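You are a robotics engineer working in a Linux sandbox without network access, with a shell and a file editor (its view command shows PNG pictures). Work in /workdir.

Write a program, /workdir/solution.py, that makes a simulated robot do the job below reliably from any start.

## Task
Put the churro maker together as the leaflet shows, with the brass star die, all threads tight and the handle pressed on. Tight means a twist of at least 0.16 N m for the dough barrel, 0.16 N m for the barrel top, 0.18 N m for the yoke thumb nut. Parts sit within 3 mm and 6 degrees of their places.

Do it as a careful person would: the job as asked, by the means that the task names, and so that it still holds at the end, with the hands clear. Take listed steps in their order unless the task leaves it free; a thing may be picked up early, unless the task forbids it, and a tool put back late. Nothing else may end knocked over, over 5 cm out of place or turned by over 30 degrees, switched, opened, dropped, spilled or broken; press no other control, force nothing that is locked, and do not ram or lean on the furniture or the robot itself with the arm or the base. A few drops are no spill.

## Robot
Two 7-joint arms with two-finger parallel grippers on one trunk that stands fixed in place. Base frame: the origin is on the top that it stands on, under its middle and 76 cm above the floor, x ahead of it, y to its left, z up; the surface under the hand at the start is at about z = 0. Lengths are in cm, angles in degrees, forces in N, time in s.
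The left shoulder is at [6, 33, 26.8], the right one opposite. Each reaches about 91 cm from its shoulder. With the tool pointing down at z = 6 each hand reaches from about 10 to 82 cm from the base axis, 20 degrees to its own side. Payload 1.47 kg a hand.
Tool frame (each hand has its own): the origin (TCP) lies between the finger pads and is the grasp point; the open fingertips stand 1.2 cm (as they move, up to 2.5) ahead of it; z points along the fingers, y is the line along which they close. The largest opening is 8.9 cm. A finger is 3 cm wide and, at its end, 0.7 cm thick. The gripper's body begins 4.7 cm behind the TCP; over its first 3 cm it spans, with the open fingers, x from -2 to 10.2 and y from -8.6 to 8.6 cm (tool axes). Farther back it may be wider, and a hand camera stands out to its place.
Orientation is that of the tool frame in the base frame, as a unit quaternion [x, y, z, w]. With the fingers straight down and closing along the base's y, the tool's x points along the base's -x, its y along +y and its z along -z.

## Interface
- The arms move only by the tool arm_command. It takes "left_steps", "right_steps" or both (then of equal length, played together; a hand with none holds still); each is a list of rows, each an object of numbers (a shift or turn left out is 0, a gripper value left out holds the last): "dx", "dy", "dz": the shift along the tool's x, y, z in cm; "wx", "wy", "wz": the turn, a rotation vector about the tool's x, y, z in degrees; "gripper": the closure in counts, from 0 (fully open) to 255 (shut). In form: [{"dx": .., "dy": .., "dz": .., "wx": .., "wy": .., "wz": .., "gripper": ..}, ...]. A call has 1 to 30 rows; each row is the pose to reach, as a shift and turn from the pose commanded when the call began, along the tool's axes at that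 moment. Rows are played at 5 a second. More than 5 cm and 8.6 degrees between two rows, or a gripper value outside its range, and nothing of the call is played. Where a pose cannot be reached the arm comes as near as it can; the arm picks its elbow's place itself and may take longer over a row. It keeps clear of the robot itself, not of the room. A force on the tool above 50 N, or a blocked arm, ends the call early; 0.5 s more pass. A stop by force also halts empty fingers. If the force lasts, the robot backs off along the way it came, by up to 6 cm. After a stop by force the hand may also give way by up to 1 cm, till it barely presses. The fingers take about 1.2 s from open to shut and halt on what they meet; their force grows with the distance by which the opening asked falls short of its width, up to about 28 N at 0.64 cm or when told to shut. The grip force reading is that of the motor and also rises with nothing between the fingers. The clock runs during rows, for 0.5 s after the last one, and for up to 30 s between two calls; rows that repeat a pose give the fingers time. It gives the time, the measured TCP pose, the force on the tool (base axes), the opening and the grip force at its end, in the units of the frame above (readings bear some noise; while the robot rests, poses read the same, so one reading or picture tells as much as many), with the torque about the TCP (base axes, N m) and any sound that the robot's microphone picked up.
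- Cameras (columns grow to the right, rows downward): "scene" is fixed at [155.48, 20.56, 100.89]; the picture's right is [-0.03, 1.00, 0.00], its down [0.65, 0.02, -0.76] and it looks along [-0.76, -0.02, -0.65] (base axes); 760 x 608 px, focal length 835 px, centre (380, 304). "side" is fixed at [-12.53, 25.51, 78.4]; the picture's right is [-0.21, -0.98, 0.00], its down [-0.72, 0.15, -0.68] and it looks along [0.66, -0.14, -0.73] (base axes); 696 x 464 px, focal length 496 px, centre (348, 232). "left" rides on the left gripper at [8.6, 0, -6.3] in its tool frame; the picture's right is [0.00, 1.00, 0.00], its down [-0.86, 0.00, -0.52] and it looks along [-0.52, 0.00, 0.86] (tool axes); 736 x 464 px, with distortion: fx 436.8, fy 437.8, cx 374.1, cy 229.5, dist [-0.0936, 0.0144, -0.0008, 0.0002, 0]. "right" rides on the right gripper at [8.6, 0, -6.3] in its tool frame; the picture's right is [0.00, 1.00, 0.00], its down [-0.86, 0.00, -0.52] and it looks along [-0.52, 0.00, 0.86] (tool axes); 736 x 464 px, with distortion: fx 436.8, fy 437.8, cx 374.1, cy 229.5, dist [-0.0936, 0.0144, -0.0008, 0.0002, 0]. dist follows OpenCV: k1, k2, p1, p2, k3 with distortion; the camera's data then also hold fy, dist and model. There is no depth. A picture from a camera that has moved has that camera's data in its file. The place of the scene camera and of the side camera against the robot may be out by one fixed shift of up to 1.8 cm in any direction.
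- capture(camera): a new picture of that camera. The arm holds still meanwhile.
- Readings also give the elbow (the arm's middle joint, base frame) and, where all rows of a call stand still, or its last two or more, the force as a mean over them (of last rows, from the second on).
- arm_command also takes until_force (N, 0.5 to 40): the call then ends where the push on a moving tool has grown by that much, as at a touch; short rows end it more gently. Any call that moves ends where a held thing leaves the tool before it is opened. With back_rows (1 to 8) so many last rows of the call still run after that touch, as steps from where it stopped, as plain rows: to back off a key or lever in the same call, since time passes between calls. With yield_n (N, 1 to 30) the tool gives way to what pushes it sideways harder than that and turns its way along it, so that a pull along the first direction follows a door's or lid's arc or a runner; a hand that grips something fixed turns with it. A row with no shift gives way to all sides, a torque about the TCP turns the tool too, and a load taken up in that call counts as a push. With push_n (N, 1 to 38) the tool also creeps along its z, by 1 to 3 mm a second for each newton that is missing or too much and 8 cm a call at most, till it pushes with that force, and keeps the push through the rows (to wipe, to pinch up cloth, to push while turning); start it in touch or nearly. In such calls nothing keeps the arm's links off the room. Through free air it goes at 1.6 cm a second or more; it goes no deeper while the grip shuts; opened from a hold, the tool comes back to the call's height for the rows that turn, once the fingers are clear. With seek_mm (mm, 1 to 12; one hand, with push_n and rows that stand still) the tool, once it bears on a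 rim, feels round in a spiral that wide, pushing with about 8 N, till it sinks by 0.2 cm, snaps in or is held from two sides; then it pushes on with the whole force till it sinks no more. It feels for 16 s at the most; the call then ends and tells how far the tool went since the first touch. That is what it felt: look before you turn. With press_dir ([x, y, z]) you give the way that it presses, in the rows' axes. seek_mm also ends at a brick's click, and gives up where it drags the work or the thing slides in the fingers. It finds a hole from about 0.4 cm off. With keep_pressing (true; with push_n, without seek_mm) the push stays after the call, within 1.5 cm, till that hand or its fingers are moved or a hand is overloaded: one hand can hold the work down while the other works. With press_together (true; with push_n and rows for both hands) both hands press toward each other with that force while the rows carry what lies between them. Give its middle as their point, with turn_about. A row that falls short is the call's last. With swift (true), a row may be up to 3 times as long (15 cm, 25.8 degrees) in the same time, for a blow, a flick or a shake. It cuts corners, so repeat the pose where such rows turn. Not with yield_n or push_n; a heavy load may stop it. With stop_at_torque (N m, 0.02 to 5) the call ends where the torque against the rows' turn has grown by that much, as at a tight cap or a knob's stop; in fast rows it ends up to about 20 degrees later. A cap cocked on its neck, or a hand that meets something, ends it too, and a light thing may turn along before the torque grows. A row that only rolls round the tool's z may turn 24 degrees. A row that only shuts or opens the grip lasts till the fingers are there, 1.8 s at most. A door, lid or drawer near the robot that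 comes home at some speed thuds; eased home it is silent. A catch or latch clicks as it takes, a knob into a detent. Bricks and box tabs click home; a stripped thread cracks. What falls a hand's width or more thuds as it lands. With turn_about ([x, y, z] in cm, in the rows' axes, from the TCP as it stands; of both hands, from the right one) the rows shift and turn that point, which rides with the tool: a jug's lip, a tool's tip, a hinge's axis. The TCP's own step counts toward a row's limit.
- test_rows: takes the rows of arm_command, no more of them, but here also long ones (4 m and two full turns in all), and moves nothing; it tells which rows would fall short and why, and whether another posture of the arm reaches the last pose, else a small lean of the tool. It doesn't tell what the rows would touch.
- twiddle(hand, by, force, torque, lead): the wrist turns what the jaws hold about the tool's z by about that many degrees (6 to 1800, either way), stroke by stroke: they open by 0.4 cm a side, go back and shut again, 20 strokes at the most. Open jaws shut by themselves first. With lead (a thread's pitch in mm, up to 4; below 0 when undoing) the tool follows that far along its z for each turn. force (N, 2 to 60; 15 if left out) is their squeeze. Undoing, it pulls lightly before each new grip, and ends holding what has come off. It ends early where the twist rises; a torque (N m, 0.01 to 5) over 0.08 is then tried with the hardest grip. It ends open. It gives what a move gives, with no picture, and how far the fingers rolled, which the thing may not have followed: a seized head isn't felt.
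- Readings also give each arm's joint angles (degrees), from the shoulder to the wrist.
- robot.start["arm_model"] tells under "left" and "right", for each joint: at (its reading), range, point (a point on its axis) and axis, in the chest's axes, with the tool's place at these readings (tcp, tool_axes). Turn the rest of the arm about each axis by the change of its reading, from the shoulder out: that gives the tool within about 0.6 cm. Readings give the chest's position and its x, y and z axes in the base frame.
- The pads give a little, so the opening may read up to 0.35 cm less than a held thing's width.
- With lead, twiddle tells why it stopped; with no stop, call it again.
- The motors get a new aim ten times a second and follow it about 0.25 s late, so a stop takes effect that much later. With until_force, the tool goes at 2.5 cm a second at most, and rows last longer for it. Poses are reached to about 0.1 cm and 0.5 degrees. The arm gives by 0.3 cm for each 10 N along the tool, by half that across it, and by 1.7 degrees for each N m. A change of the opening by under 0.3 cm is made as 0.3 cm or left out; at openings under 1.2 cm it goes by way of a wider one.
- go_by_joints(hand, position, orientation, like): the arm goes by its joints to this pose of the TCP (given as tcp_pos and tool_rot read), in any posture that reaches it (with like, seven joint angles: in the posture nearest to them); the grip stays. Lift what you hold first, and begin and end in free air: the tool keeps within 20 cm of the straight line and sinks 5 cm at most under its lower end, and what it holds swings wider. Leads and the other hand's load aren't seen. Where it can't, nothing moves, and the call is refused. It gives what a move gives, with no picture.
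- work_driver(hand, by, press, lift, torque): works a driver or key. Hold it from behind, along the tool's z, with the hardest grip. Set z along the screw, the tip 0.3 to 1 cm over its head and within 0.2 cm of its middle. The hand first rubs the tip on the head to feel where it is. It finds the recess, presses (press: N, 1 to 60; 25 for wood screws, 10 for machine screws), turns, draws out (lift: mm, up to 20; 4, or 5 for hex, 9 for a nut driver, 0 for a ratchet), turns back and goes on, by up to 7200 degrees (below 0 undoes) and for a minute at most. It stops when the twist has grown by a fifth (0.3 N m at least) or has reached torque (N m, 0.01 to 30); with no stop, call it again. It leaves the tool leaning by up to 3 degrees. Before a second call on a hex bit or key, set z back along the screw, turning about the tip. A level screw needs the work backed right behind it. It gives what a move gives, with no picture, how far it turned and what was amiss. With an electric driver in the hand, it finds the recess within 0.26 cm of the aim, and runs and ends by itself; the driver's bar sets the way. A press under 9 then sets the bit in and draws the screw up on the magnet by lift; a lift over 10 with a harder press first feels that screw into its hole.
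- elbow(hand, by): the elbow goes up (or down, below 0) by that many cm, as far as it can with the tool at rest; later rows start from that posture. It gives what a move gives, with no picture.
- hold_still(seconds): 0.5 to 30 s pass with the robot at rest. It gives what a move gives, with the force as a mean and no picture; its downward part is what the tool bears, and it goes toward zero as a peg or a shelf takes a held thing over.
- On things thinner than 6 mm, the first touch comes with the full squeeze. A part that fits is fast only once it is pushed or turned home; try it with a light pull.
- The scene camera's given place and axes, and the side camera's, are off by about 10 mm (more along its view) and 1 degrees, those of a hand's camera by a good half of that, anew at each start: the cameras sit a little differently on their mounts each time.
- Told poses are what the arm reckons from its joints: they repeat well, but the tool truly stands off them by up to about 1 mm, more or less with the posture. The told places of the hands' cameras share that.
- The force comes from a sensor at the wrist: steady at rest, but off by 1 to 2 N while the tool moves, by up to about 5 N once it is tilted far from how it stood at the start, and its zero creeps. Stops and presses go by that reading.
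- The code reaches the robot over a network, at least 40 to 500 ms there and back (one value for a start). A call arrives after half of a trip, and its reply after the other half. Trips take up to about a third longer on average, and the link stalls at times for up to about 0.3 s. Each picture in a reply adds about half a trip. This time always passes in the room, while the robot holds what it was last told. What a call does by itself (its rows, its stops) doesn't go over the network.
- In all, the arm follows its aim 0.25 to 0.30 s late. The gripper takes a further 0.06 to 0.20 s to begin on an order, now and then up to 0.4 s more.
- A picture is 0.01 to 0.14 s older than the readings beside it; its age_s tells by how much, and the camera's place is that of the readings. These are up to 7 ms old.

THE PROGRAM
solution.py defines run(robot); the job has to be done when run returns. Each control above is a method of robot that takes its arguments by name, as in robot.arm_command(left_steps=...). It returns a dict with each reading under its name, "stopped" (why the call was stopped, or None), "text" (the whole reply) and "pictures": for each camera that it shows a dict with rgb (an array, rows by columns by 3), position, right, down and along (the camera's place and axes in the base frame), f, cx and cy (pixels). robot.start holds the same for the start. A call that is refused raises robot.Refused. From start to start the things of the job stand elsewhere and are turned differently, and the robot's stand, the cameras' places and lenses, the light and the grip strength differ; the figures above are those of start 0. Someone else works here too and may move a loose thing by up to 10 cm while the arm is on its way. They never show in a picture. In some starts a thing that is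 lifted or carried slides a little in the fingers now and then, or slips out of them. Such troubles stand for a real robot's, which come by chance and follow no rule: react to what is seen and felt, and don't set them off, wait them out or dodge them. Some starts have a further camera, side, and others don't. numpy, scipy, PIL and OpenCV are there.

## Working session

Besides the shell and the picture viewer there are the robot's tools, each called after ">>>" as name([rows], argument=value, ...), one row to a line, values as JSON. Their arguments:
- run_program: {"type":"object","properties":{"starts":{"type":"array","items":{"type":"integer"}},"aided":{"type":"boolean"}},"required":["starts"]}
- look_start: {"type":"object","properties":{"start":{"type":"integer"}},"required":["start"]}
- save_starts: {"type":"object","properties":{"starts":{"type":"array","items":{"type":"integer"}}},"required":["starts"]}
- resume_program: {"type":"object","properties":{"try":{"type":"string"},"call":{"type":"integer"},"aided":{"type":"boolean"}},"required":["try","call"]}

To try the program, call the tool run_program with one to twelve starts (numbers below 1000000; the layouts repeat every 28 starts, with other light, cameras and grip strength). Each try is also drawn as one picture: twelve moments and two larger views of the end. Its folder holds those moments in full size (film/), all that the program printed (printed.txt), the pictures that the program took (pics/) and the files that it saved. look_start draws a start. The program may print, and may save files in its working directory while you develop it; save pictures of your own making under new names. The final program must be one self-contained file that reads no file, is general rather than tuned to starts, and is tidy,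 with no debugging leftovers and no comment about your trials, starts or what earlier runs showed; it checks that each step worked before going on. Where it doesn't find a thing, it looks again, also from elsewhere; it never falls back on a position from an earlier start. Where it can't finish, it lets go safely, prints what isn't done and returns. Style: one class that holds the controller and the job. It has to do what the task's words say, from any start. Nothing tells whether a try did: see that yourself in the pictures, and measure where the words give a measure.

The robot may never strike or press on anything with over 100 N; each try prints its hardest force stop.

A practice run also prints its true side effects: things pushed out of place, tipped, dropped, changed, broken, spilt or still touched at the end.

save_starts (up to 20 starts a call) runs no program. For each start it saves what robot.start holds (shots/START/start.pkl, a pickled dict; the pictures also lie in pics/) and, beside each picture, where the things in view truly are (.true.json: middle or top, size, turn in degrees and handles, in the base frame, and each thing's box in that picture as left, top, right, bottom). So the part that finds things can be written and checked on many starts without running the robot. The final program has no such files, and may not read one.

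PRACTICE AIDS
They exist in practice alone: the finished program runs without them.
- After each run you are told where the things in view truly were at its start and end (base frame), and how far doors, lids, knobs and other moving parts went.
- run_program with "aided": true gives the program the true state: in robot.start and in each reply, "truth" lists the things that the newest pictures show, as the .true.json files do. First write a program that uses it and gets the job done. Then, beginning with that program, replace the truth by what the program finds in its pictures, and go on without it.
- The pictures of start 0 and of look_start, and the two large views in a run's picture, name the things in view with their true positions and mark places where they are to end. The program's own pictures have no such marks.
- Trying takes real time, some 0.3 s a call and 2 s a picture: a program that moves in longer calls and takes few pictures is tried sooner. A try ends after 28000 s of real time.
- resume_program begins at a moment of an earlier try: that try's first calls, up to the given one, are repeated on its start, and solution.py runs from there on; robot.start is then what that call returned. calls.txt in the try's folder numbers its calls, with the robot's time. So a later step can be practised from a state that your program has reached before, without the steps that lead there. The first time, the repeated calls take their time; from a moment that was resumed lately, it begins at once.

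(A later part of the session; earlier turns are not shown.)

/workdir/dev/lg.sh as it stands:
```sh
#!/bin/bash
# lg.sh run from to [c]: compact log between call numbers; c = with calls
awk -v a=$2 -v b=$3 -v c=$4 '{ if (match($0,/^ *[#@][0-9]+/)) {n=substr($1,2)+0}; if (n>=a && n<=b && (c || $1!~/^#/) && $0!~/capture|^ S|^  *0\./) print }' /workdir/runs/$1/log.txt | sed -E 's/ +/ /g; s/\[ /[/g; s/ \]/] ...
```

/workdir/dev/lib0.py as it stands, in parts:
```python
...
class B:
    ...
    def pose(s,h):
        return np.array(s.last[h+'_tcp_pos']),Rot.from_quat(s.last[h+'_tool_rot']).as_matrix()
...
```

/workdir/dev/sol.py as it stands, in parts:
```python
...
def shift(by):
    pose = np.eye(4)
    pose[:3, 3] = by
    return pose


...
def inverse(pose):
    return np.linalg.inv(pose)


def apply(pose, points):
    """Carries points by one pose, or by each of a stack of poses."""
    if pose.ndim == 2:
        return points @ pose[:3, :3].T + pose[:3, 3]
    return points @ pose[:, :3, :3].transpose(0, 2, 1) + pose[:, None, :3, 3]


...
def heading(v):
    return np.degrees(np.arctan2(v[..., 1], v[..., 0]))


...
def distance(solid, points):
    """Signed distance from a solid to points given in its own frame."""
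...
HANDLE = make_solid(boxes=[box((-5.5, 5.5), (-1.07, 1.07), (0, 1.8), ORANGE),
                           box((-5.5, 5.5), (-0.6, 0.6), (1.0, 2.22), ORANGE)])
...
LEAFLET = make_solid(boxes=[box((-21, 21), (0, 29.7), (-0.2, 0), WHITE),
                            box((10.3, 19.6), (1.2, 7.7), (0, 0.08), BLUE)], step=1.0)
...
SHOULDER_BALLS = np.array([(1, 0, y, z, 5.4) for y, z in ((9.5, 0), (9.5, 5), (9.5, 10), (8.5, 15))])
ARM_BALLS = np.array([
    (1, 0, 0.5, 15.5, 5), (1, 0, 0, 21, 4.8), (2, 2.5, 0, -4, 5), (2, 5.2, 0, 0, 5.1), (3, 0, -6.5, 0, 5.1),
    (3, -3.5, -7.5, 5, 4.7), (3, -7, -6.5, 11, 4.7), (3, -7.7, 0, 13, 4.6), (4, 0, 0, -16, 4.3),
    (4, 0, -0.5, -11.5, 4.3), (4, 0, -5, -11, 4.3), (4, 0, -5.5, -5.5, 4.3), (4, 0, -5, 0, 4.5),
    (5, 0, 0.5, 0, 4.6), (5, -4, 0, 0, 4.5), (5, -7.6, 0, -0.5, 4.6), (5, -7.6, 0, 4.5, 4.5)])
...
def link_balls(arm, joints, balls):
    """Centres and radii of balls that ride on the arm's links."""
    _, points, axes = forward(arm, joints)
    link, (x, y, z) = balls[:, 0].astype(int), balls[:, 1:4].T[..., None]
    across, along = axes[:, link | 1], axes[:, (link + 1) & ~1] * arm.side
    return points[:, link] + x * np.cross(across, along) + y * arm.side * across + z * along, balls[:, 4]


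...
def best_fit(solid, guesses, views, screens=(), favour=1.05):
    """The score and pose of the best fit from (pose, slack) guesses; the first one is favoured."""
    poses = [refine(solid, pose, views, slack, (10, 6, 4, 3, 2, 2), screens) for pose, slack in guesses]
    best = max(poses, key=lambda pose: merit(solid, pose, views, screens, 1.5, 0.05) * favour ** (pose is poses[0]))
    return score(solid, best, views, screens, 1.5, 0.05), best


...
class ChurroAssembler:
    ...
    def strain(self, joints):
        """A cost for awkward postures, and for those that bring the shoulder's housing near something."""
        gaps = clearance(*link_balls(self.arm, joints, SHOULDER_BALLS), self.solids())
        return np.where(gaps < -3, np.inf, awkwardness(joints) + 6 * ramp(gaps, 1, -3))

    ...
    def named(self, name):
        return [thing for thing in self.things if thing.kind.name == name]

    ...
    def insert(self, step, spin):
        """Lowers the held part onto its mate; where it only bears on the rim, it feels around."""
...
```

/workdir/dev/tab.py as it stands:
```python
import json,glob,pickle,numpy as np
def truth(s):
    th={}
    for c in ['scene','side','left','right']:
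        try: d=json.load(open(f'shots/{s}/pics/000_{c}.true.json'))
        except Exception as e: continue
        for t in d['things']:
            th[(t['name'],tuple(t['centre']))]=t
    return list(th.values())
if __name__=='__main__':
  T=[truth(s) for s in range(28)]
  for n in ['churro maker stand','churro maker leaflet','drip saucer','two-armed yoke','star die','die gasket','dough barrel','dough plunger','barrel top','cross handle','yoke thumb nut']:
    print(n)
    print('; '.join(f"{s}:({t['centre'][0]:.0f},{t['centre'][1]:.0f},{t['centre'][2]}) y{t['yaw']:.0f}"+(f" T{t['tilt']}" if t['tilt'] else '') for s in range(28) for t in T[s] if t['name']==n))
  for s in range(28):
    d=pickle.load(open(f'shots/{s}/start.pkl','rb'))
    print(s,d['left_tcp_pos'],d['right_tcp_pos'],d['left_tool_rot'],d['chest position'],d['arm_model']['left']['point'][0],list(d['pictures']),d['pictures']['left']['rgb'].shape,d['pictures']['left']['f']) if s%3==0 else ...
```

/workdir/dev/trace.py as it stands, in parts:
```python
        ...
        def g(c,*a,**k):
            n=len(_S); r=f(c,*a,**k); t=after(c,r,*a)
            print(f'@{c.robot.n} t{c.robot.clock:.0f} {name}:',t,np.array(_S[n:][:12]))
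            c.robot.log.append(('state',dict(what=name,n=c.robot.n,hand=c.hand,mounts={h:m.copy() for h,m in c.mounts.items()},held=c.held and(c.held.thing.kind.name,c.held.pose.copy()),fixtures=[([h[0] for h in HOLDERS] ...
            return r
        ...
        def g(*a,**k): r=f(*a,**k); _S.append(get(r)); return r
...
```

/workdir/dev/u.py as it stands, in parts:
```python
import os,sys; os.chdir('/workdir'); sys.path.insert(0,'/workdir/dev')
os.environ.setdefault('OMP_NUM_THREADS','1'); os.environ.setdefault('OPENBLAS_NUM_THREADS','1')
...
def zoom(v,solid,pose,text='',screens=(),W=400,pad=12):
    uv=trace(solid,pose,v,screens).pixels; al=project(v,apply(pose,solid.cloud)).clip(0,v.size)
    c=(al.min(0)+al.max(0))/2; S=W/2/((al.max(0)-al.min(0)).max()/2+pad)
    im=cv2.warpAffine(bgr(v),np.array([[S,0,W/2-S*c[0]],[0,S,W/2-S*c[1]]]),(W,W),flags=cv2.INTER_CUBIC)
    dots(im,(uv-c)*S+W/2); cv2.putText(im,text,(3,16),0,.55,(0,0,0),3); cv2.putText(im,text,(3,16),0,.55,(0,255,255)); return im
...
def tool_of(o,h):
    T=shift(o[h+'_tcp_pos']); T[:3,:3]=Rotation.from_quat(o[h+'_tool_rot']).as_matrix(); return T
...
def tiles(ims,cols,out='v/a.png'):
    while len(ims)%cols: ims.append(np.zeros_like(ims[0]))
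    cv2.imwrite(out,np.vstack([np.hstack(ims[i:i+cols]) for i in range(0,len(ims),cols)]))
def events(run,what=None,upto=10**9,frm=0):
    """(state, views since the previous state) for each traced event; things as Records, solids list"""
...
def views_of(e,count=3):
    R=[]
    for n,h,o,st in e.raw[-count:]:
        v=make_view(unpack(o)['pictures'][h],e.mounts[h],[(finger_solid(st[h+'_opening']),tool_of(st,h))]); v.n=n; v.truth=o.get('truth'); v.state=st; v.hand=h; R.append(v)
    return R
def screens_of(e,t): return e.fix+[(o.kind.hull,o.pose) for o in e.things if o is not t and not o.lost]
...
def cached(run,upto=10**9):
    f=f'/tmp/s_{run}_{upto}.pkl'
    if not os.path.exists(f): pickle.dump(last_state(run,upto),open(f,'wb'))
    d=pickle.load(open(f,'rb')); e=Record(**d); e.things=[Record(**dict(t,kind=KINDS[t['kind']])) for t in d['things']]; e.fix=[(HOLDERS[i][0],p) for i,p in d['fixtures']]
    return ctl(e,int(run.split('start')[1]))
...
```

```bash
cd /workdir && grep -E "^(  #|@)(62[5-9]|63[0-9]|64[0-5]) " runs/019_start106/log.txt | grep -E "plan|stopped" | cut -c1-112; cat > /tmp/b1.py <<'E'
import sys,re; sys.path.insert(0,'/workdir/dev')
from u import *
c=cached('019_start106',598); L=c.named('leaflet')[0]; print(apply(L.pose,np.array([[21,29.7,0],[-21,29.7,0],[0,14.85,0]])),heading(L.pose[:,0]))
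Q=np.array([[4,57,4,53,26,82,3],[2,62,3,48,28,84,-6],[18,44,-1,64,1,71,115],[18,55,0,60,0,60,0],[0,0,0,100,0,0,0]],float)
for B in (SHOULDER_BALLS,ARM_BALLS[:2]):
    C,R=link_balls(c.arm,Q,B); print((distance(LEAFLET,apply(inverse(L.pose),C))-R).T)
print(c.strain(Q))
for s in (96,100,106,109,110):
    c=cached(f'019_start{s}',130); L=c.named('leaflet')[0]
    Q=[(int(m[1]),eval(m[2])) for m in re.finditer(r'#(\d+) \w+ l t\d+ p\S+ q(\S+)',open(f'runs/019_start{s}/log.txt').read())]
    C,R=link_balls(c.arms['left'],np.array([q for _,q in Q],float),SHOULDER_BALLS); g=(distance(LEAFLET,apply(inverse(L.pose),C))-R).min(1); seen=[]
    for i in np.argsort(g):
        if all(abs(np.subtract(Q[i][1],q)[:2]).max()>5 for q,_ in seen) and len(seen)<5: seen.append((Q[i][1],g[i]))
    print(s,apply(L.pose,np.array([0,14.85,0]))[:2],[(q[:2],round(float(x),1)) for q,x in seen])
E
python3 /tmp/b1.py
```

```text
@625 t1116 plan: left cost11.55 lean60/59 g[-1.59 -0.    2.75] seat []
  #626 go_ l t1123 p[70.11,16.67,10.14] q[1,59,4,52,30,83,-17] F[-0.1,-0.8,0.1] Tz-0.03 w8.88/0.0 stopped (left 
@627 t1124 plan: left cost11.85 lean60/59 g[-1.59 -0.    2.75] seat []
@634 t1136 plan: left cost11.86 lean60/59 g[-1.67 -0.    2.7 ] seat []
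[[ 17.28  28.47  26.34]
 [  8.77 -12.66  26.3 ]
 [ 20.31   6.41  13.47]] 78.30794082006591
[[ 5.13  4.81  7.45  7.45  4.48]
 [ 1.76  1.12  4.86  4.01  5.93]
 [ 0.97  0.02  4.36  2.45  9.05]
 [ 3.38  2.51  6.14  3.69 13.13]]
[[ 4.57  3.83  6.69  4.37 14.93]
 [ 9.05  8.39 10.97  8.71 19.86]]
[1.86 3.55 0.01 0.   1.  ]
96 [22.04  4.81] [([-36, -32], 1.4), ([15, 54], 3.6), ([-3, 44], 3.7), ([20, 47], 5.5), ([9, 39], 5.6)]
100 [33.4  31.72] [([-36, -32], -1.5), ([3, 60], -0.4), ([-17, 46], -0.3), ([-10, 44], 0.0), ([-4, 47], 0.1)]
106 [20.31  6.41] [([-10, 74], -2.2), ([-4, 70], -1.5), ([-35, -32], -0.5), ([2, 62], 0.0), ([-3, 54], 1.1)]
109 [24.57 16.92] [([-37, -32], 1.0), ([-4, 50], 2.4), ([-18, 34], 2.5), ([-10, 44], 2.6), ([12, 57], 2.6)]
110 [28.83 31.06] [([-36, -32], -1.2), ([-20, 23], 0.1), ([-10, 38], 0.8), ([-13, 15], 0.9), ([14, 57], 0.9)]
```

```bash
cd /workdir && dev/lg.sh 019_start109 690 830 | cut -c1-140 | grep -v "^@6[0-8]"| head -12; dev/lg.sh 019_start111 597 625 | cut -c1-140 | head -7;  dev/lg.sh 019_start97 328 385 c | cut -c1-120 | grep -vE "go_|w8.8" | head -26
```

```text
@694 inspect: =.68 handle err[.02 .04 .07] [.57 .68 .68]
@694 plan: left cost.09 lean0/0 g[-. -. 2.76] seat
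Trying again: the handle isn't where it was.
@697 plan: left cost.39 lean0/0 g[-. -. 2.76] seat
@704 inspect: =.54 handle err[.6 -.26 .07] [.45 .54 .54]
@704 plan: left cost.39 lean0/0 g[-. -. 2.76] seat
@713 held: [.08 .03 2.75] ax[.3 .09] handle tilt.1 rel[.04 .02 25.04] err[.23 .79 .04] [.48]
@715 line_up: seat[52.12 .29] off[.06 -.05] [.48 .6]
@717 held: [.05 .03 2.75] ax[.46 .1] handle tilt.3 rel[-.04 -.07 25.03] err[.21 .79 .13] [.47]
@771 held: [.03 .01 2.75] ax[.52 .09] handle tilt.2 rel[-.05 .01 24.96] err[.24 .7 .06] [.5]
@773 line_up: seat[52.17 .34] off[.12 .] [.5 .57]
@775 held: [.06 -. 2.75] ax[.67 .09] handle tilt.4 rel[.05 -.09 25.] err[.25 .77 -.] [.51]
@600 inspect: =.70 handle tilt8.7 err[.07 -.01 .08] ttilt9 [.56 .7 .7]
@600 plan: left cost.76 lean15/6 g[-.53 . 2.88] seat
Trying again: the handle isn't where it was.
@603 plan: left cost1.06 lean15/6 g[-.53 . 2.88] seat
@610 inspect: =.70 handle err[.01 -.03 .1] [.37 .69 .7]
@610 plan: left cost1.23 lean15/15 g[-.56 . 2.97] seat
@618 held: [-.23 -.01 3.3] ax[13.3 -.15] handle tilt1.3 rel[.01 -.02 24.67] err[.01 -.07 -.13] [.77]
@329 inspect: =.84 gasket err[-. -.05 .07] [.68 .84 .84 .78]
@329 plan: left cost1.97 lean15/15 g[.83 1.83 2.92] seat
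 #332 arm l p[29.14,6.83,9.0] F[.2,.0,-.9] Tz.0 w1.87/.0 
 #333 arm l p[28.17,7.61,4.69] F[.4,-.7,-1.2] Tz-.01 w1.87/.1 
 #334 arm l p[28.2,7.57,4.79] F[.1,-.2,1.8] Tz-.01 w.0/21.7 
Trying again: the fingers didn't get the gasket.
 #335 arm l p[28.2,7.64,4.66] F[.1,.0,-1.1] Tz-.01 w2.21/.1 
 #336 arm l p[29.32,6.6,10.09] F[.7,-.4,-.7] Tz-.02 w2.21/.1 
@336 plan: left cost2.29 lean15/15 g[1.27 1.55 2.92] seat
@343 inspect: =.84 gasket err[.02 -.02 .02] [.68 .84 .84 .8]
@343 plan: left cost2.29 lean15/15 g[1.27 1.55 2.92] seat
 #346 arm l p[29.64,6.32,8.94] F[.4,.2,-1.0] Tz.01 w1.84/.0 
 #347 arm l p[28.97,7.27,4.65] F[.4,.0,-.9] Tz.01 w1.84/.1 
 #348 arm l p[29.0,7.23,4.68] F[.7,-.3,-.9] Tz.0 w.0/20.3 
Trying again: the fingers didn't get the gasket.
 #349 arm l p[28.99,7.24,4.68] F[.7,.0,-1.3] Tz.02 w2.21/.0 
 #350 arm l p[29.74,6.07,9.91] F[.4,-.1,-1.4] Tz.0 w2.21/.1 
@350 plan: left cost2.64 lean15/15 g[-.2 2. 2.92] seat
@357 inspect: =.84 gasket err[.04 -.03 .01] [.68 .84 .84 .77]
@357 plan: left cost2.63 lean15/15 g[1.63 1.17 2.92] seat
 #360 arm l p[29.72,5.61,8.95] F[.4,-.1,-1.1] Tz.01 w1.87/.0 
 #361 arm l p[29.44,6.67,4.65] F[.6,-.2,-1.3] Tz.01 w1.87/.0 
 #362 arm l p[29.44,6.64,4.7] F[.5,-.1,-.6] Tz.0 w.44/26.2 
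 #363 arm l p[29.43,6.65,7.1] F[.6,.0,-1.5] Tz.0 w.44/25.6 
@366 held: [1.37 1.91 2.72] ax[-14.98 .29] gasket tilt.3 rel[-.02 -.12 10.68] err[.09 -.01 .08] ttilt1 [.7]
@368 line_up: seat[41.41 31.99] off[-.08 -.05] [.7 .63]
```

```bash
cd /workdir && grep -hE "^@(694|704) .*inspect" runs/019_start109/log.txt | cut -c1-70; grep -hE "^@(600|610) .*inspect" runs/019_start111/log.txt | cut -c1-70; cat > /tmp/b2.py <<'E'
import sys,re; sys.path.insert(0,'/workdir/dev')
from u import *
E=events('019_start109',['inspect','refit_held'],upto=718,frm=700); e=E[0]; V=views_of(e); t=[t for t in e.things if t.kind.name=='handle'][0]; S=screens_of(e,t)
for d in (0,.35,.7,1.2,-.35,-.7,-1.2):
    s,p=best_fit(HANDLE,[(t.pose@shift(d*X),[1,1,.3,.01,.01,5])],V,S); print(d,round(s,2),(inverse(t.pose)@p)[:3,3],end=' | ')
v=views_of(E[1],1)[0]
tiles([zoom(x,HANDLE,t.pose,W=380) for x in V[:2]]+[zoom(v,HANDLE,tool_of(v.state,'left')@E[1].held[1],W=380)],3)
E
python3 /tmp/b2.py
```

```text
@694 t1405 inspect: =0.68 handle at[70.02 29.14  2.07] tilt0.0 err[0.0
@704 t1422 inspect: =0.54 handle at[70.7  23.24  2.07] tilt0.0 err[ 0.
@600 t1359 inspect: =0.70 handle at[71.37 65.39  1.98] tilt8.7 err[ 0.
@610 t1377 inspect: =0.70 handle at[71.01 72.77  1.2 ] tilt0.0 err[ 0.
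0 0.54 [-0.  0. -0.] | 0.35 0.64 [ 0.71  0.   -0.  ] | 0.7 0.64 [ 0.73  0.   -0.  ] | 1.2 0.57 [ 0.99 -0.    0.  ] | -0.35 0.52 [-0.36  0.    0.  ] | -0.7 0.53 [-0.51  0.   -0.  ] | -1.2 0.47 [-1.23  0.   -0.  ] | 
```

View /workdir/v/a.png

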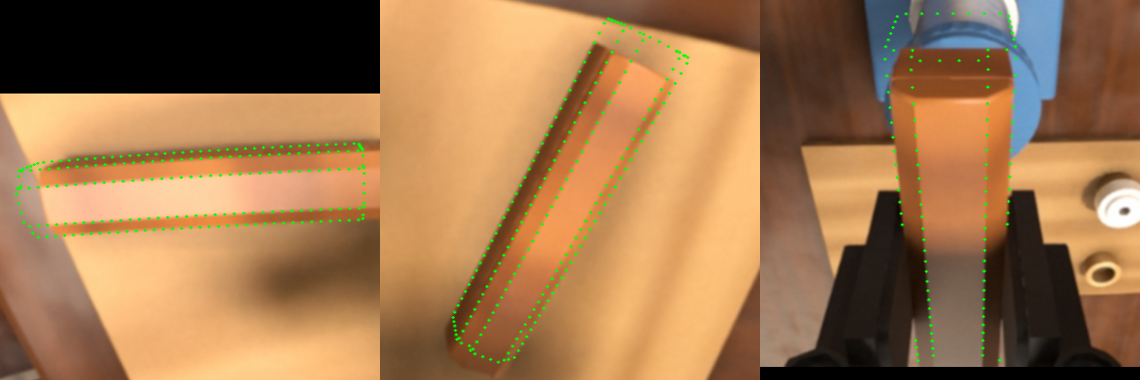

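```bash
cd /workdir; ls; ls src dev; wc -l src/*
```

```text
dev
pics
runs
shots
solution.py
src
start0
v
dev:
arm.py
build.sh
cal.pkl
cam.py
crop.py
dbg.py
dims.py
e1.py
e2.py
e3.py
ed.py
kin.py
lay.py
lg.sh
lib0.py
lib1.py
lib2.py
m.py
meas.py
mk.py
mkres.py
mock.py
mont.py
pic.py
rec.py
res.py
show.py
sol.py
sum.sh
t.py
tab.py
th29.pkl
th31.pkl
th32.pkl
th37.pkl
th40.pkl
th44.pkl
th45.pkl
th49.pkl
th50.pkl
th55.pkl
trace.py
u.py
x_arm.py

src:
a_geometry.py
b_things.py
c_robot.py
d_vision.py
e_find.py
f_motion.py
g_survey.py
h_carry.py
  212 src/a_geometry.py
  117 src/b_things.py
  166 src/c_robot.py
  243 src/d_vision.py
  111 src/e_find.py
  225 src/f_motion.py
  231 src/g_survey.py
  437 src/h_carry.py
 1742 total
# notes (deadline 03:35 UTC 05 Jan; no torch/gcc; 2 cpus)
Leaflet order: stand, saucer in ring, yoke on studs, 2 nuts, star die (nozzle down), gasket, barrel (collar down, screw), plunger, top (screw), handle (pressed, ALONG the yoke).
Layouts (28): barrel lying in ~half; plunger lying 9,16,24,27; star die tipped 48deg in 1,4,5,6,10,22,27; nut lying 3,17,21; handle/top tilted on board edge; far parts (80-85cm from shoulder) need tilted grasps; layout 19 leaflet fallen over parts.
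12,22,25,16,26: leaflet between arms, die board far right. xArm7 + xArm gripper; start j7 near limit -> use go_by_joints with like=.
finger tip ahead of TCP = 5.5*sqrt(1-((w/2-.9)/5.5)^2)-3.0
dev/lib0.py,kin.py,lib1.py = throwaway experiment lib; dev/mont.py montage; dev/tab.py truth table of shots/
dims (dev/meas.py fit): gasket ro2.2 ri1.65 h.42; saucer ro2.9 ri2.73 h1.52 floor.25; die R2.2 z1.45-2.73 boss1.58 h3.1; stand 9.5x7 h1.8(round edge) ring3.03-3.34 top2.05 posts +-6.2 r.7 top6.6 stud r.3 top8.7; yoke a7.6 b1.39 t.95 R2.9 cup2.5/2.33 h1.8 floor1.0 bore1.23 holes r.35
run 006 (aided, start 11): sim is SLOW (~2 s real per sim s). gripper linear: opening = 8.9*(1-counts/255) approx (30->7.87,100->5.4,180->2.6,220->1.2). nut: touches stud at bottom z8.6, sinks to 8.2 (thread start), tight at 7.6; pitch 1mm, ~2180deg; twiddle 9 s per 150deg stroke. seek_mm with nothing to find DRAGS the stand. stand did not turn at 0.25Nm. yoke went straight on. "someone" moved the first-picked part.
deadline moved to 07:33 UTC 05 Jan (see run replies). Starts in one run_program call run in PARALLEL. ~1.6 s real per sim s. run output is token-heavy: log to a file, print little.
run 007: slips-out are FREQUENT (3 of 7 picks): call stops with 'the held thing left the tool'; things mostly land upright. Must react only (no dodging/triggering). weights: yoke1.4N die1.9 plunger1.2 top.55 nut.5. barrel body dia 4.7, rod dia 1.2, handle 2.2. gasket is soft: opening 4.15 holds it (finger force ~0.6). left: +wz lowers j7. Hitting j7 limit swings the elbow wildly. swift gives no faster roll.
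```

```bash
cd /workdir; cat src/h_carry.py
```

```text
    # ------------------------------------------------------------ choosing a grasp

    def grasp_costs(self, thing, pose, rise):
        """What it costs to have each grasp on a part in this pose, and to lift it by rise."""
        name = thing.kind.name
        tools, usable = pose @ grasps_of(name)[0], np.isfinite(grasps_of(name)[1])
        lean, slant = 180 - tilt_of(tools), abs(90 - angle_between(tools[..., :3, 1], Z))
        costs = np.where(usable & (lean < 62) & (slant < 28), 0.7 * (lean / 45) ** 2 + lean / 150 + slant / 30, np.inf)
        obstacles = self.obstacles(thing)
        tried = np.isfinite(costs).any(2)
        middle, reach = tools[:, :, 0][tried], np.zeros(tried.shape)
        for stop in (middle @ shift(1.2 * Z), middle @ shift(-7 * Z), shift((rise + 1) * Z) @ middle):
            joints, reached = solve(self.arm, stop)
            gaps = clearance(*body_balls(self.arm, joints, []), obstacles)
            reach[tried] += np.where(reached & (gaps > 0.5), self.strain(joints) / 4 + ramp(gaps, 3, 0) / 4, np.inf)
        joints, reached = solve(self.arm, shift(15 * Z) @ middle)
        reach[tried] += 2.5 * (reached & (self.gaps(joints) < 1))    # no room to come from above
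        costs += reach[:, :, None]
        for grip, tool, cost in zip(BANDS[name], tools, costs):
            wide, shut = gripper_balls(grip.width + SPARE), gripper_balls(grip.width)
            body = wide[wide[:, 3] > 1] + [0, 0, 0, 0.5]
            balls = np.vstack([wide[wide[:, 3] <= 1], shut[shut[:, 2] > 1.5], body, body - [0, 0, 5, 0]])
            tried = np.isfinite(cost)
            gaps = clearance(apply(tool[tried], balls[:, :3]), balls[:, 3], obstacles)
            lever = norm(pose[:2, :3] @ (grip.pose[:3, 3] - thing.kind.solid.centre))
            cost[tried] += np.where(gaps < -0.06, np.inf, 0.8 * ramp(gaps, 0.35, -0.05) ** 2 + lever / 8)
        return costs

    def free_spots(self, thing, count=3):
        """Clear, flat places for a part that suit the left arm, the handiest first."""
        points = disc(self.stand.pose[:3, 3], 45, 1.5)
        foot = norm(thing.kind.solid.cloud[:, :2]).max() + 1
        boards = [(BOARD, board.pose) for board in self.named("board")]
        supports = [pose[:2, 3] for _, pose in self.solids(thing)]
        usable = Delaunay(supports).find_simplex(points[:, :2]) >= 0    # the table is under all of these
        for _, pose in boards:
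            beyond = (abs(apply(inverse(pose), points)[:, :2]) - BOARD.boxes[0, 3:5]).max(1)
            usable = np.where(beyond < -foot - 1, True, usable & (beyond > foot))
            points[beyond < 0, 2] = BOARD_TOP
        others = [pair for pair in self.solids(thing) if pair[0] is not BOARD]
        room = clearance(points[:, None] + [[0, 0, 1], [0, 0, 8]], foot, others)
        away = norm((points - self.arms["left"].point[0]) * FLAT)
        costs = np.where(usable & (room > 0.5), norm(points - thing.pose[:3, 3]) / 40 - room / 4
                         + 2 * ramp(abs(away - 50), 10, 22) - 0.5 * points[:, 2], np.inf)
        spots = []
        while len(spots) < count and np.isfinite(costs).any():
            spots.append(points[costs.argmin()])
            costs[norm(points - spots[-1]) < 9] = np.inf
        return spots

    def goals_for(self, thing, step):
        """Where a part may be taken: to its seat, or to where it can be gripped anew."""
        unwieldy = tilt_of(thing.pose) > 45 and thing.kind.solid.height > 5    # better stood on the table first
        yield Record(pose=self.seat(step, (step.rest + step.inside) / 2), cost=4.0 * unwieldy, is_seat=True)
        spots, headings = self.free_spots(thing), (0,) if step.is_round else (0, 45, 90, 135)
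        for tilt, cost in ((0, 1.5), (90, 3.0))[:1 if tilt_of(thing.pose) < 70 else 2]:
            for spot, a in product(spots, (0, 60, 120, 180, 240, 300) if tilt else headings):
                yield Record(pose=rest_pose(thing.kind.solid, turn(a * Z) @ turn(tilt * Y), spot), cost=cost,
                             is_seat=False)

    def plan(self, thing, step, aside=False):
        """The best hand, grasp and goal for a part; the cost is endless if there is none."""
        grasps, grasp_costs = grasps_of(step.name)
        folds = SPINS if step.is_round else 2    # how many spins look alike
        shape = grasp_costs.shape[:3] + (folds, -1)
        best = Record(cost=np.inf, hand=self.hand)
        for hand in HANDS:
            handicap = 1.2 * (hand == "right") + 0.3 * thing.troubles[hand]
            if handicap >= best.cost:
                break
            planner = copy(self)
            planner.hand = hand
            taking = handicap + grasp_costs + planner.grasp_costs(thing, thing.pose, LIFT)
            for miss in thing.misses:
                taking += 0.7 * (abs(thing.pose @ grasps - miss).max((-1, -2)) < 0.45)
            for goal in self.goals_for(thing, step):
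                if taking.min() + goal.cost >= best.cost:
                    break
                putting = planner.grasp_costs(thing, goal.pose, step.hover - step.rest if goal.is_seat else LIFT)
                putting = putting.reshape(shape)
                if goal.is_seat:
                    seating = grasp_costs.reshape(shape) + putting.min(3, keepdims=True)
                elif tilt_of(goal.pose) > 45:
                    goal.cost += min((putting + seating).min(), 7)
                costs = goal.cost + taking.reshape(shape) + putting.min(3, keepdims=True)
                if costs.min() < best.cost and not (aside and goal.is_seat):
                    *index, fold, spin = np.unravel_index(costs.argmin(), costs.shape)
                    last_fold = putting[tuple(index)][:, spin].argmin()
                    best = Record(cost=costs.min(), hand=hand, grip=BANDS[step.name][index[0]], goal=goal,
                                  grasp=grasps.reshape(-1, 4, 4)[costs.argmin()],
                                  spin=turn((last_fold - fold) * 360 / folds * Z))
        return best

    # ------------------------------------------------------------ taking and putting

    def seat(self, step, height):
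        return self.stand.pose @ shift([step.x, 0, height])

    def feel_to(self, target, step=0.15, force=4):
        """Moves slowly toward a tool pose till the hand meets something; tells how far short it stays."""
        self.glide(target, step, until_force=force)
        return norm((target - self.tool)[:3, 3])

    def reach_for(self, thing, grasp, grip):
        """Brings the open fingers around a part, after a last look at it."""
        solid, back = thing.kind.solid, standoff(thing.kind.solid, grasp)
        self.travel(thing.pose @ grasp @ back)
        sureness, pose = best_fit(solid, [(thing.pose, [0.08, 0.08, 0.01, 0.02, 0.02, 1])], [self.look()],
                                  self.solids(thing))
        if sureness < 0.12:
            raise RuntimeError(f"the {thing.kind.name} isn't where it was")
        thing.pose = pose
        self.glide(pose @ grasp @ back @ shift(Z), 0.3, grip.width + SPARE)
        self.way_back = pose @ grasp @ back
        if self.feel_to(pose @ grasp, 0.35) > 0.25:
            thing.misses.append(pose @ grasp)
            raise RuntimeError(f"the fingers met something on the way to the {thing.kind.name}")

    def shut_on(self, grip):
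        """Shuts the fingers, and tells whether they hold something of the right width."""
        self.set_opening(grip.width - 1)
        return abs(self.reading("opening") - grip.width + 0.1) < 0.4

    def pick(self, thing, step, plan):
        grip = plan.grip
        self.reach_for(thing, plan.grasp, grip)
        if not self.shut_on(grip):
            thing.misses.append(self.tool)
            raise RuntimeError(f"the fingers didn't get the {step.name}")
        rise = max(step.hover - thing.pose[2, 3], LIFT) if norm((thing.pose - self.seat(step, 0))[:2, 3]) < 1 else LIFT
        self.held = Record(thing=thing, grip=grip, pose=inverse(self.tool) @ thing.pose, opening=self.reading("opening"))
        self.way_back, thing.fast = None, False
        if self.glide(shift(rise * Z) @ self.tool, 0.5, until_force=15):
            self.release()
            raise RuntimeError(f"the {step.name} is caught on something")

    def check_held(self):
        """Looks at the part in the fingers, and gives that view."""
        view = self.look()
        if not self.refit_held(view):
            raise RuntimeError(f"the {self.held.thing.kind.name} has turned in the fingers")
        return view

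    def refit_held(self, view):
        """Measures how the part sits in the fingers, where it may have slid; tells whether it is seen."""
        solid, pose = self.held.thing.kind.solid, self.held.pose
        local = copy(view)
        local.told, local.fingers = inverse(self.tool) @ view.told, [(view.fingers[0][0], np.eye(4))]
        down = -self.tool[2, :3]
        slid = [shift(slide * down) @ turned(pose, swing * Y, 1.5 * Z)
                for slide, swing in [(0.7, 0), *product((0, 0.35), (0, 8, -8, 17, -17))]]
        guesses = [(pose, [0.1, 0.05, 0.02, 0.2, 0.5, 2])] + [(each, [0.5, 0.05, 0.5, 0.5, 10, 5]) for each in slid]
        _, pose = best_fit(solid, guesses, [local], favour=1.12)
        seen = agreement(solid, pose, local, blur=1.5)[1] > LIKELY    # by its edges alone: it may glare
        if seen:
            self.held.pose = pose
        return seen

    def release(self):
        held, self.held = self.held, None
        held.thing.pose = self.tool @ held.pose
        self.way_back = self.tool @ standoff(held.thing.kind.solid, inverse(held.pose))
        self.back_off(held.grip.width + SPARE)

    def back_off(self, opening):
        self.set_opening(opening)
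        if self.way_back is not None:
            self.glide(self.way_back, 1.0)
        self.way_back = None

    def put_down(self, pose):
        """Sets the held part down in this pose."""
        self.travel(shift(LIFT * Z) @ pose @ inverse(self.held.pose))
        self.refit_held(self.look())
        target = pose @ inverse(self.held.pose)
        self.glide(shift((LIFT - 0.5) * Z) @ target)
        self.feel_to(shift(-1.2 * Z) @ target, force=3)
        self.release()

    def line_up(self, step, spin):
        """Holds the part over its seat and measures both; gives the seat's pose as seen from there."""
        hover = self.seat(step, step.hover) @ spin @ inverse(self.held.pose)
        self.travel(hover)
        views = [self.check_held()]
        asides = np.array([apply(turn(a * Z), 6 * X) + Z for a in range(0, 360, 30)])
        tools = np.array([shift(aside) @ hover for aside in asides])
        mouth = disc(self.seat(step, 0)[:3, 3], 2.5, 0.8) + (step.hover - 1.5) * Z
        costs = 0.1 * self.ease_of(tools, 1.0)[1] - [sees(views[0], mouth - aside).mean() for aside in asides]
        if self.travel_to_any(tools, costs) is not None:
            views.append(self.look())
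        if not self.refit_stand(views) and self.is_in_sight(self.stand, views):
            self.locate(self.stand)
        seat, mate = self.seat(step, 0), self.named(step.mate)[0]
        if mate is not self.stand:
            pose = mate.pose
            if self.is_in_sight(mate, views):
                pose = refine(mate.kind.solid, pose, views, [0.1, 0.1, 0.01, 0.02, 0.02, 0.5], (6, 4, 3, 2, 2),
                              self.solids(mate))
            seat[:2, 3] = apply(pose, mate.kind.solid.height * Z)[:2]
        return seat @ spin

    def insert(self, step, spin):
        """Lowers the held part onto its mate; where it only bears on the rim, it feels around."""
        for _ in range(2):
            seat = self.line_up(step, spin)
            self.travel(shift(step.hover * Z) @ seat @ inverse(self.held.pose))
            self.check_held()
            aim = seat @ inverse(self.held.pose)
            height = step.hover - 0.2
            for probe in apply(turn(heading(aim[:, 1]) * Z), PROBES):
                self.glide(shift(probe + height * Z) @ aim)
                for _ in range(3):
                    short = self.feel_to(shift(probe + (step.rest - 0.2) * Z) @ aim)
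                    sunk, height = height - (step.rest - 0.2 + short), step.rest - 0.2 + short
                    if height < step.inside:
                        return True
                    if sunk < 0.5 or height > step.hover - 1.3:
                        break
                height += 0.25
                self.glide(shift(probe + height * Z) @ aim)
            self.glide(shift((step.hover - height) * Z) @ self.tool, 0.5, until_force=15)
        return False

    def carry(self, thing, step, aside=False):
        """Takes a part to its seat, or to where it can be gripped better."""
        plan = self.plan(thing, step, aside)
        if plan.hand != self.hand:
            self.use_hand(plan.hand)
            self.locate(thing)
            plan = self.plan(thing, step, aside)
            self.use_hand(plan.hand)
        if np.isinf(plan.cost):
            if aside or not self.make_room(thing, step):
                thing.lost = True
                raise RuntimeError(f"the {step.name} can't be gripped where it seems to lie")
            return
        self.pick(thing, step, plan)
        if not plan.goal.is_seat:
            return self.put_down(plan.goal.pose @ plan.spin)
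        thing.offers += 1
        self.sounds.clear()
        if not self.insert(step, plan.spin):
            raise RuntimeError(f"the {step.name} didn't go onto the {step.mate}")
        self.release()

    def make_room(self, thing, step):
        """Takes away a loose part that keeps the fingers from this one; tells whether there was one."""
        steps = {each.name: each for each in STEPS}
        loose = [other for other in self.things
                 if other.kind.name in steps and not (other is thing or other.fitted or other.lost)]
        for other in sorted(loose, key=lambda each: norm((each.pose - thing.pose)[:3, 3]))[:3]:
            planner = copy(self)
            planner.things = [each for each in self.things if each is not other]
            if np.isfinite(planner.plan(thing, step).cost):
                self.locate(other)
                self.carry(other, steps[other.kind.name], aside=True)
                return True
        return False

    def lay_aside(self):
        """Puts the held part down on a free spot, as upright as the arm can."""
        thing, grasp = self.held.thing, inverse(self.held.pose)
        as_held = self.tool @ self.held.pose
        as_held[:3, 3] = 0
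        for rest in (np.eye(4), as_held):
            poses = np.array([rest_pose(thing.kind.solid, turn(a * Z) @ rest, spot)
                              for spot, a in product(self.free_spots(thing, 5), range(0, 360, 20))]).reshape(-1, 4, 4)
            joints, costs = self.ease_of(shift(Z) @ poses @ grasp, 0.6)
            if np.isfinite(costs).any():
                return self.put_down(poses[np.argmin(costs + self.effort(joints))])
        raise RuntimeError(f"there is no room to put the {thing.kind.name} down")

    def recover(self):
        """Leaves the hand empty and clear of the things."""
        with suppress(RuntimeError):
            if self.held:
                self.lay_aside()
        with suppress(RuntimeError):
            if self.held:
                self.feel_to(shift(-self.tool[2, 3] * Z) @ self.tool, 0.25)
                self.release()
        self.back_off(min(self.reading("opening") + 1 + SPARE, FULL_OPENING))

    # ------------------------------------------------------------ making fast

    def widest_stroke(self, thing, grasp, grip):
        """The spin of a grasp from which the hand can turn a part farthest, and how far that is."""
        joints, reached = solve(self.arm, np.array([thing.pose @ turn(a * Z) @ grasp for a in (0, 90)]))
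        if not reached.any():
            return np.eye(4), 0
        sweep = np.tile(joints[reached][0], (15, 1))
        sweep[:, 6] = np.linspace(-157.5, 157.5, 15) * self.arm.side
        clear = clearance(*body_balls(self.arm, sweep, [gripper_balls(grip.width + SPARE)]), self.obstacles(thing)) > 0.3
        lengths = [np.cumprod(clear[first:]).sum() - 1 for first in range(len(clear))]
        first = forward(self.arm, sweep)[0][np.argmax(lengths)]
        return turn(heading((inverse(thing.pose) @ first)[:, 0]) * Z), max(lengths) // 2 * 45

    def twist(self, angle, pace, pitch=0.0, **options):
        """Rolls the hand about its axis, pace degrees to the row, following a thread of this pitch."""
        angles = np.linspace(0, angle, int(np.ceil(abs(angle) / pace)) + 1)[1:]
        return self.play([make_row([0, 0, pitch * a / 360, 0, 0, a]) for a in angles], **options)

    def is_tight(self, step, idle):
        """Turns on in small steps till the steady twist is well above what the step asks for."""
        for _ in range(10):
            self.twist(2, 1)
            if self.reading("torque")[2] - idle > step.tight + 0.07:
                return True
        return False

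    def screw(self, thing, step):
        """Screws a part down stroke by stroke, slowly at the last, till it is tight."""
        grip = BANDS[step.name][0]
        height = (inverse(self.stand.pose) @ thing.pose)[2, 3]
        tips = max(grip.bottom + 0.4, grip.top - 2) - (height - step.seat)
        grasp = shift((tips + tip_ahead(grip.width)) * Z) @ POINT_DOWN
        thing.pose = levelled(thing.pose)
        spin, stroke = self.widest_stroke(thing, grasp, grip)
        if stroke < 90:
            self.use_hand(self.other_hand)
            raise RuntimeError(f"one hand has no room to turn the {step.name}")
        self.reach_for(thing, spin @ grasp, grip)
        start, idle = self.tool, self.reading("torque")[2]
        first = self.reading("joint angles")[6]
        thread = THREAD_LENGTH if height > step.rest - 0.12 else height - step.seat - 0.1
        easy = thread / step.pitch * 360 - 135
        for done in range(0, int(THREAD_LENGTH / step.pitch * 360) + 540, stroke):
            if not self.shut_on(grip):
                raise RuntimeError(f"the fingers didn't get the {step.name}")
            angle = 0
            while angle < stroke - 3 and not thing.fast:
                pace = 22.5 if easy - done - angle > 20 else 4.5
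                way = min(stroke - angle, 30 * pace, easy - done - angle if pace > 5 else stroke)
                if self.twist(way, pace, step.pitch, stop_at_torque=0.12):
                    easy = 0
                    if abs(self.reading("joint angles")[6] - first) > stroke - 20:
                        break
                    thing.fast = self.is_tight(step, idle)
                angle = max(abs(self.reading("joint angles")[6] - first), angle + 5)
            self.set_opening(grip.width + SPARE)
            if thing.fast:
                thing.pose[2, 3], self.way_back[:3, :3] = step.seat, self.tool[:3, :3]
                return self.back_off(grip.width + SPARE)
            self.twist(-abs(self.reading("joint angles")[6] - first), 23)
            if norm((self.tool - start)[:3, 3]) > 0.25:
                self.glide(start)
        self.back_off(grip.width + SPARE)
        self.locate(thing)
        if (inverse(self.stand.pose) @ thing.pose)[2, 3] > step.rest - 0.15:
            self.carry(thing, step)

    def centre_on(self, thing, step):
        """Pinches the die's rim from two sides, which nudges the equally wide gasket around its boss."""
        die, grip = self.named(step.mate)[0], BANDS[step.mate][0]
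        grasp = shift((grip.top - 0.35 + tip_ahead(grip.width)) * Z) @ POINT_DOWN
        across = heading((inverse(die.pose) @ self.stand.pose)[:, 0])
        for side in (-40, 40):
            grasps = np.array([turn((across + side + half) * Z) @ grasp for half in (0, 180)])
            joints, costs = self.ease_of(shift(5 * Z) @ die.pose @ grasps, 0.5)
            self.reach_for(die, grasps[np.argmin(costs + self.effort(joints))], grip)
            self.shut_on(grip)
            self.back_off(grip.width + SPARE)
        thing.fast = True

    def press_on(self, thing, _):
        """Presses on the handle with the shut fingertips; it is home once it has been heard to snap."""
        middle = shift(apply(thing.pose, (HANDLE.height + tip_ahead(0)) * Z))
        tools = np.array([middle @ turn((heading(thing.pose[:, 0]) + a) * Z) @ POINT_DOWN for a in (0, 180)])
        target = tools[self.ease_of(shift(2 * Z) @ tools, 0.5)[1].argmin()]
        self.set_opening(0)
        self.travel(shift(2 * Z) @ target)
        self.way_back = self.tool
        self.glide(shift(-1.8 * Z) @ target, 0.1, until_force=PRESS)
        thing.fast = any("snap" in sound or "click" in sound for sound in self.sounds)
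        self.back_off(0)

    # ------------------------------------------------------------ the job

    def sits(self, thing, step, height, slack=1.0):
        """Whether a part is over its seat, upright and no higher than this."""
        error = inverse(self.seat(step, height)) @ thing.pose
        aligned = step.is_round or abs(wrap(heading(error[:, 0]), 180)) < 4
        return aligned and -1 < error[2, 3] < 0.2 and max(norm(error[:2, 3]) / 0.25, tilt_of(error) / 4.5) < slack

    def advance(self, step, thing):
        """Looks at a part and does what comes next for it."""
        fasten = self.screw if step.pitch else {"gasket": self.centre_on, "handle": self.press_on}.get(step.name)
        is_gasket = step.name == "gasket"
        if not (self.is_on_stand(thing) or thing.lost):
            self.use_hand(self.plan(thing, step).hand)
        self.locate(thing)
        if (thing.fast or not fasten) and self.sits(thing, step, step.seat + 0.05):
            thing.pose, thing.fitted = shift((step.seat - thing.pose[2, 3]) * Z) @ levelled(thing.pose), True
        elif thing.fast and not is_gasket:
            raise LookupError(f"the {step.name} is fast, but not in its place")
        elif fasten and not thing.fast and self.sits(thing, step, step.rest + 0.15, 1 + is_gasket):
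            fasten(thing, step)
        elif thing.offers and not self.is_on_stand(thing) and self.last_done and not self.last_done[0].pitch:
            thing.offers = 0
            self.do_step(*self.last_done)    # the failed offer may have upset the part below
        else:
            self.carry(thing, step, aside=thing.offers > 1 and self.is_on_stand(thing))

    def do_step(self, step, thing):
        """Works on a part, looking afresh after each action, till it is seen in its place and fast."""
        thing.fitted = False
        for _ in range(ATTEMPTS):
            try:
                self.advance(step, thing)
            except RuntimeError as trouble:
                print(f"Trying again: {trouble}.")
                thing.troubles[self.hand] += 1
                self.recover()
            if thing.fitted:
                self.last_done, thing.offers = (step, thing), 0
                return
        raise LookupError(f"the {step.name} didn't get into its place")

    def run(self):
        steps = list(STEPS)
        try:
            self.survey()
            while steps:
                step = steps[0]
                parts = [each for each in self.named(step.name) if not each.fitted]
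                self.do_step(step, min(parts, key=lambda part: (part.lost, norm((part.pose - self.seat(step, 0))[:3, 3]))))
                print(f"The {steps.pop(0).name} is in place.")
        except (RuntimeError, LookupError, self.robot.Refused) as trouble:
            print(f"Giving up: {trouble}. Not fitted: {', '.join(step.name for step in steps)}.")
            self.recover()
        with suppress(RuntimeError):
            self.park()


def run(robot):
    ChurroAssembler(robot).run()
```

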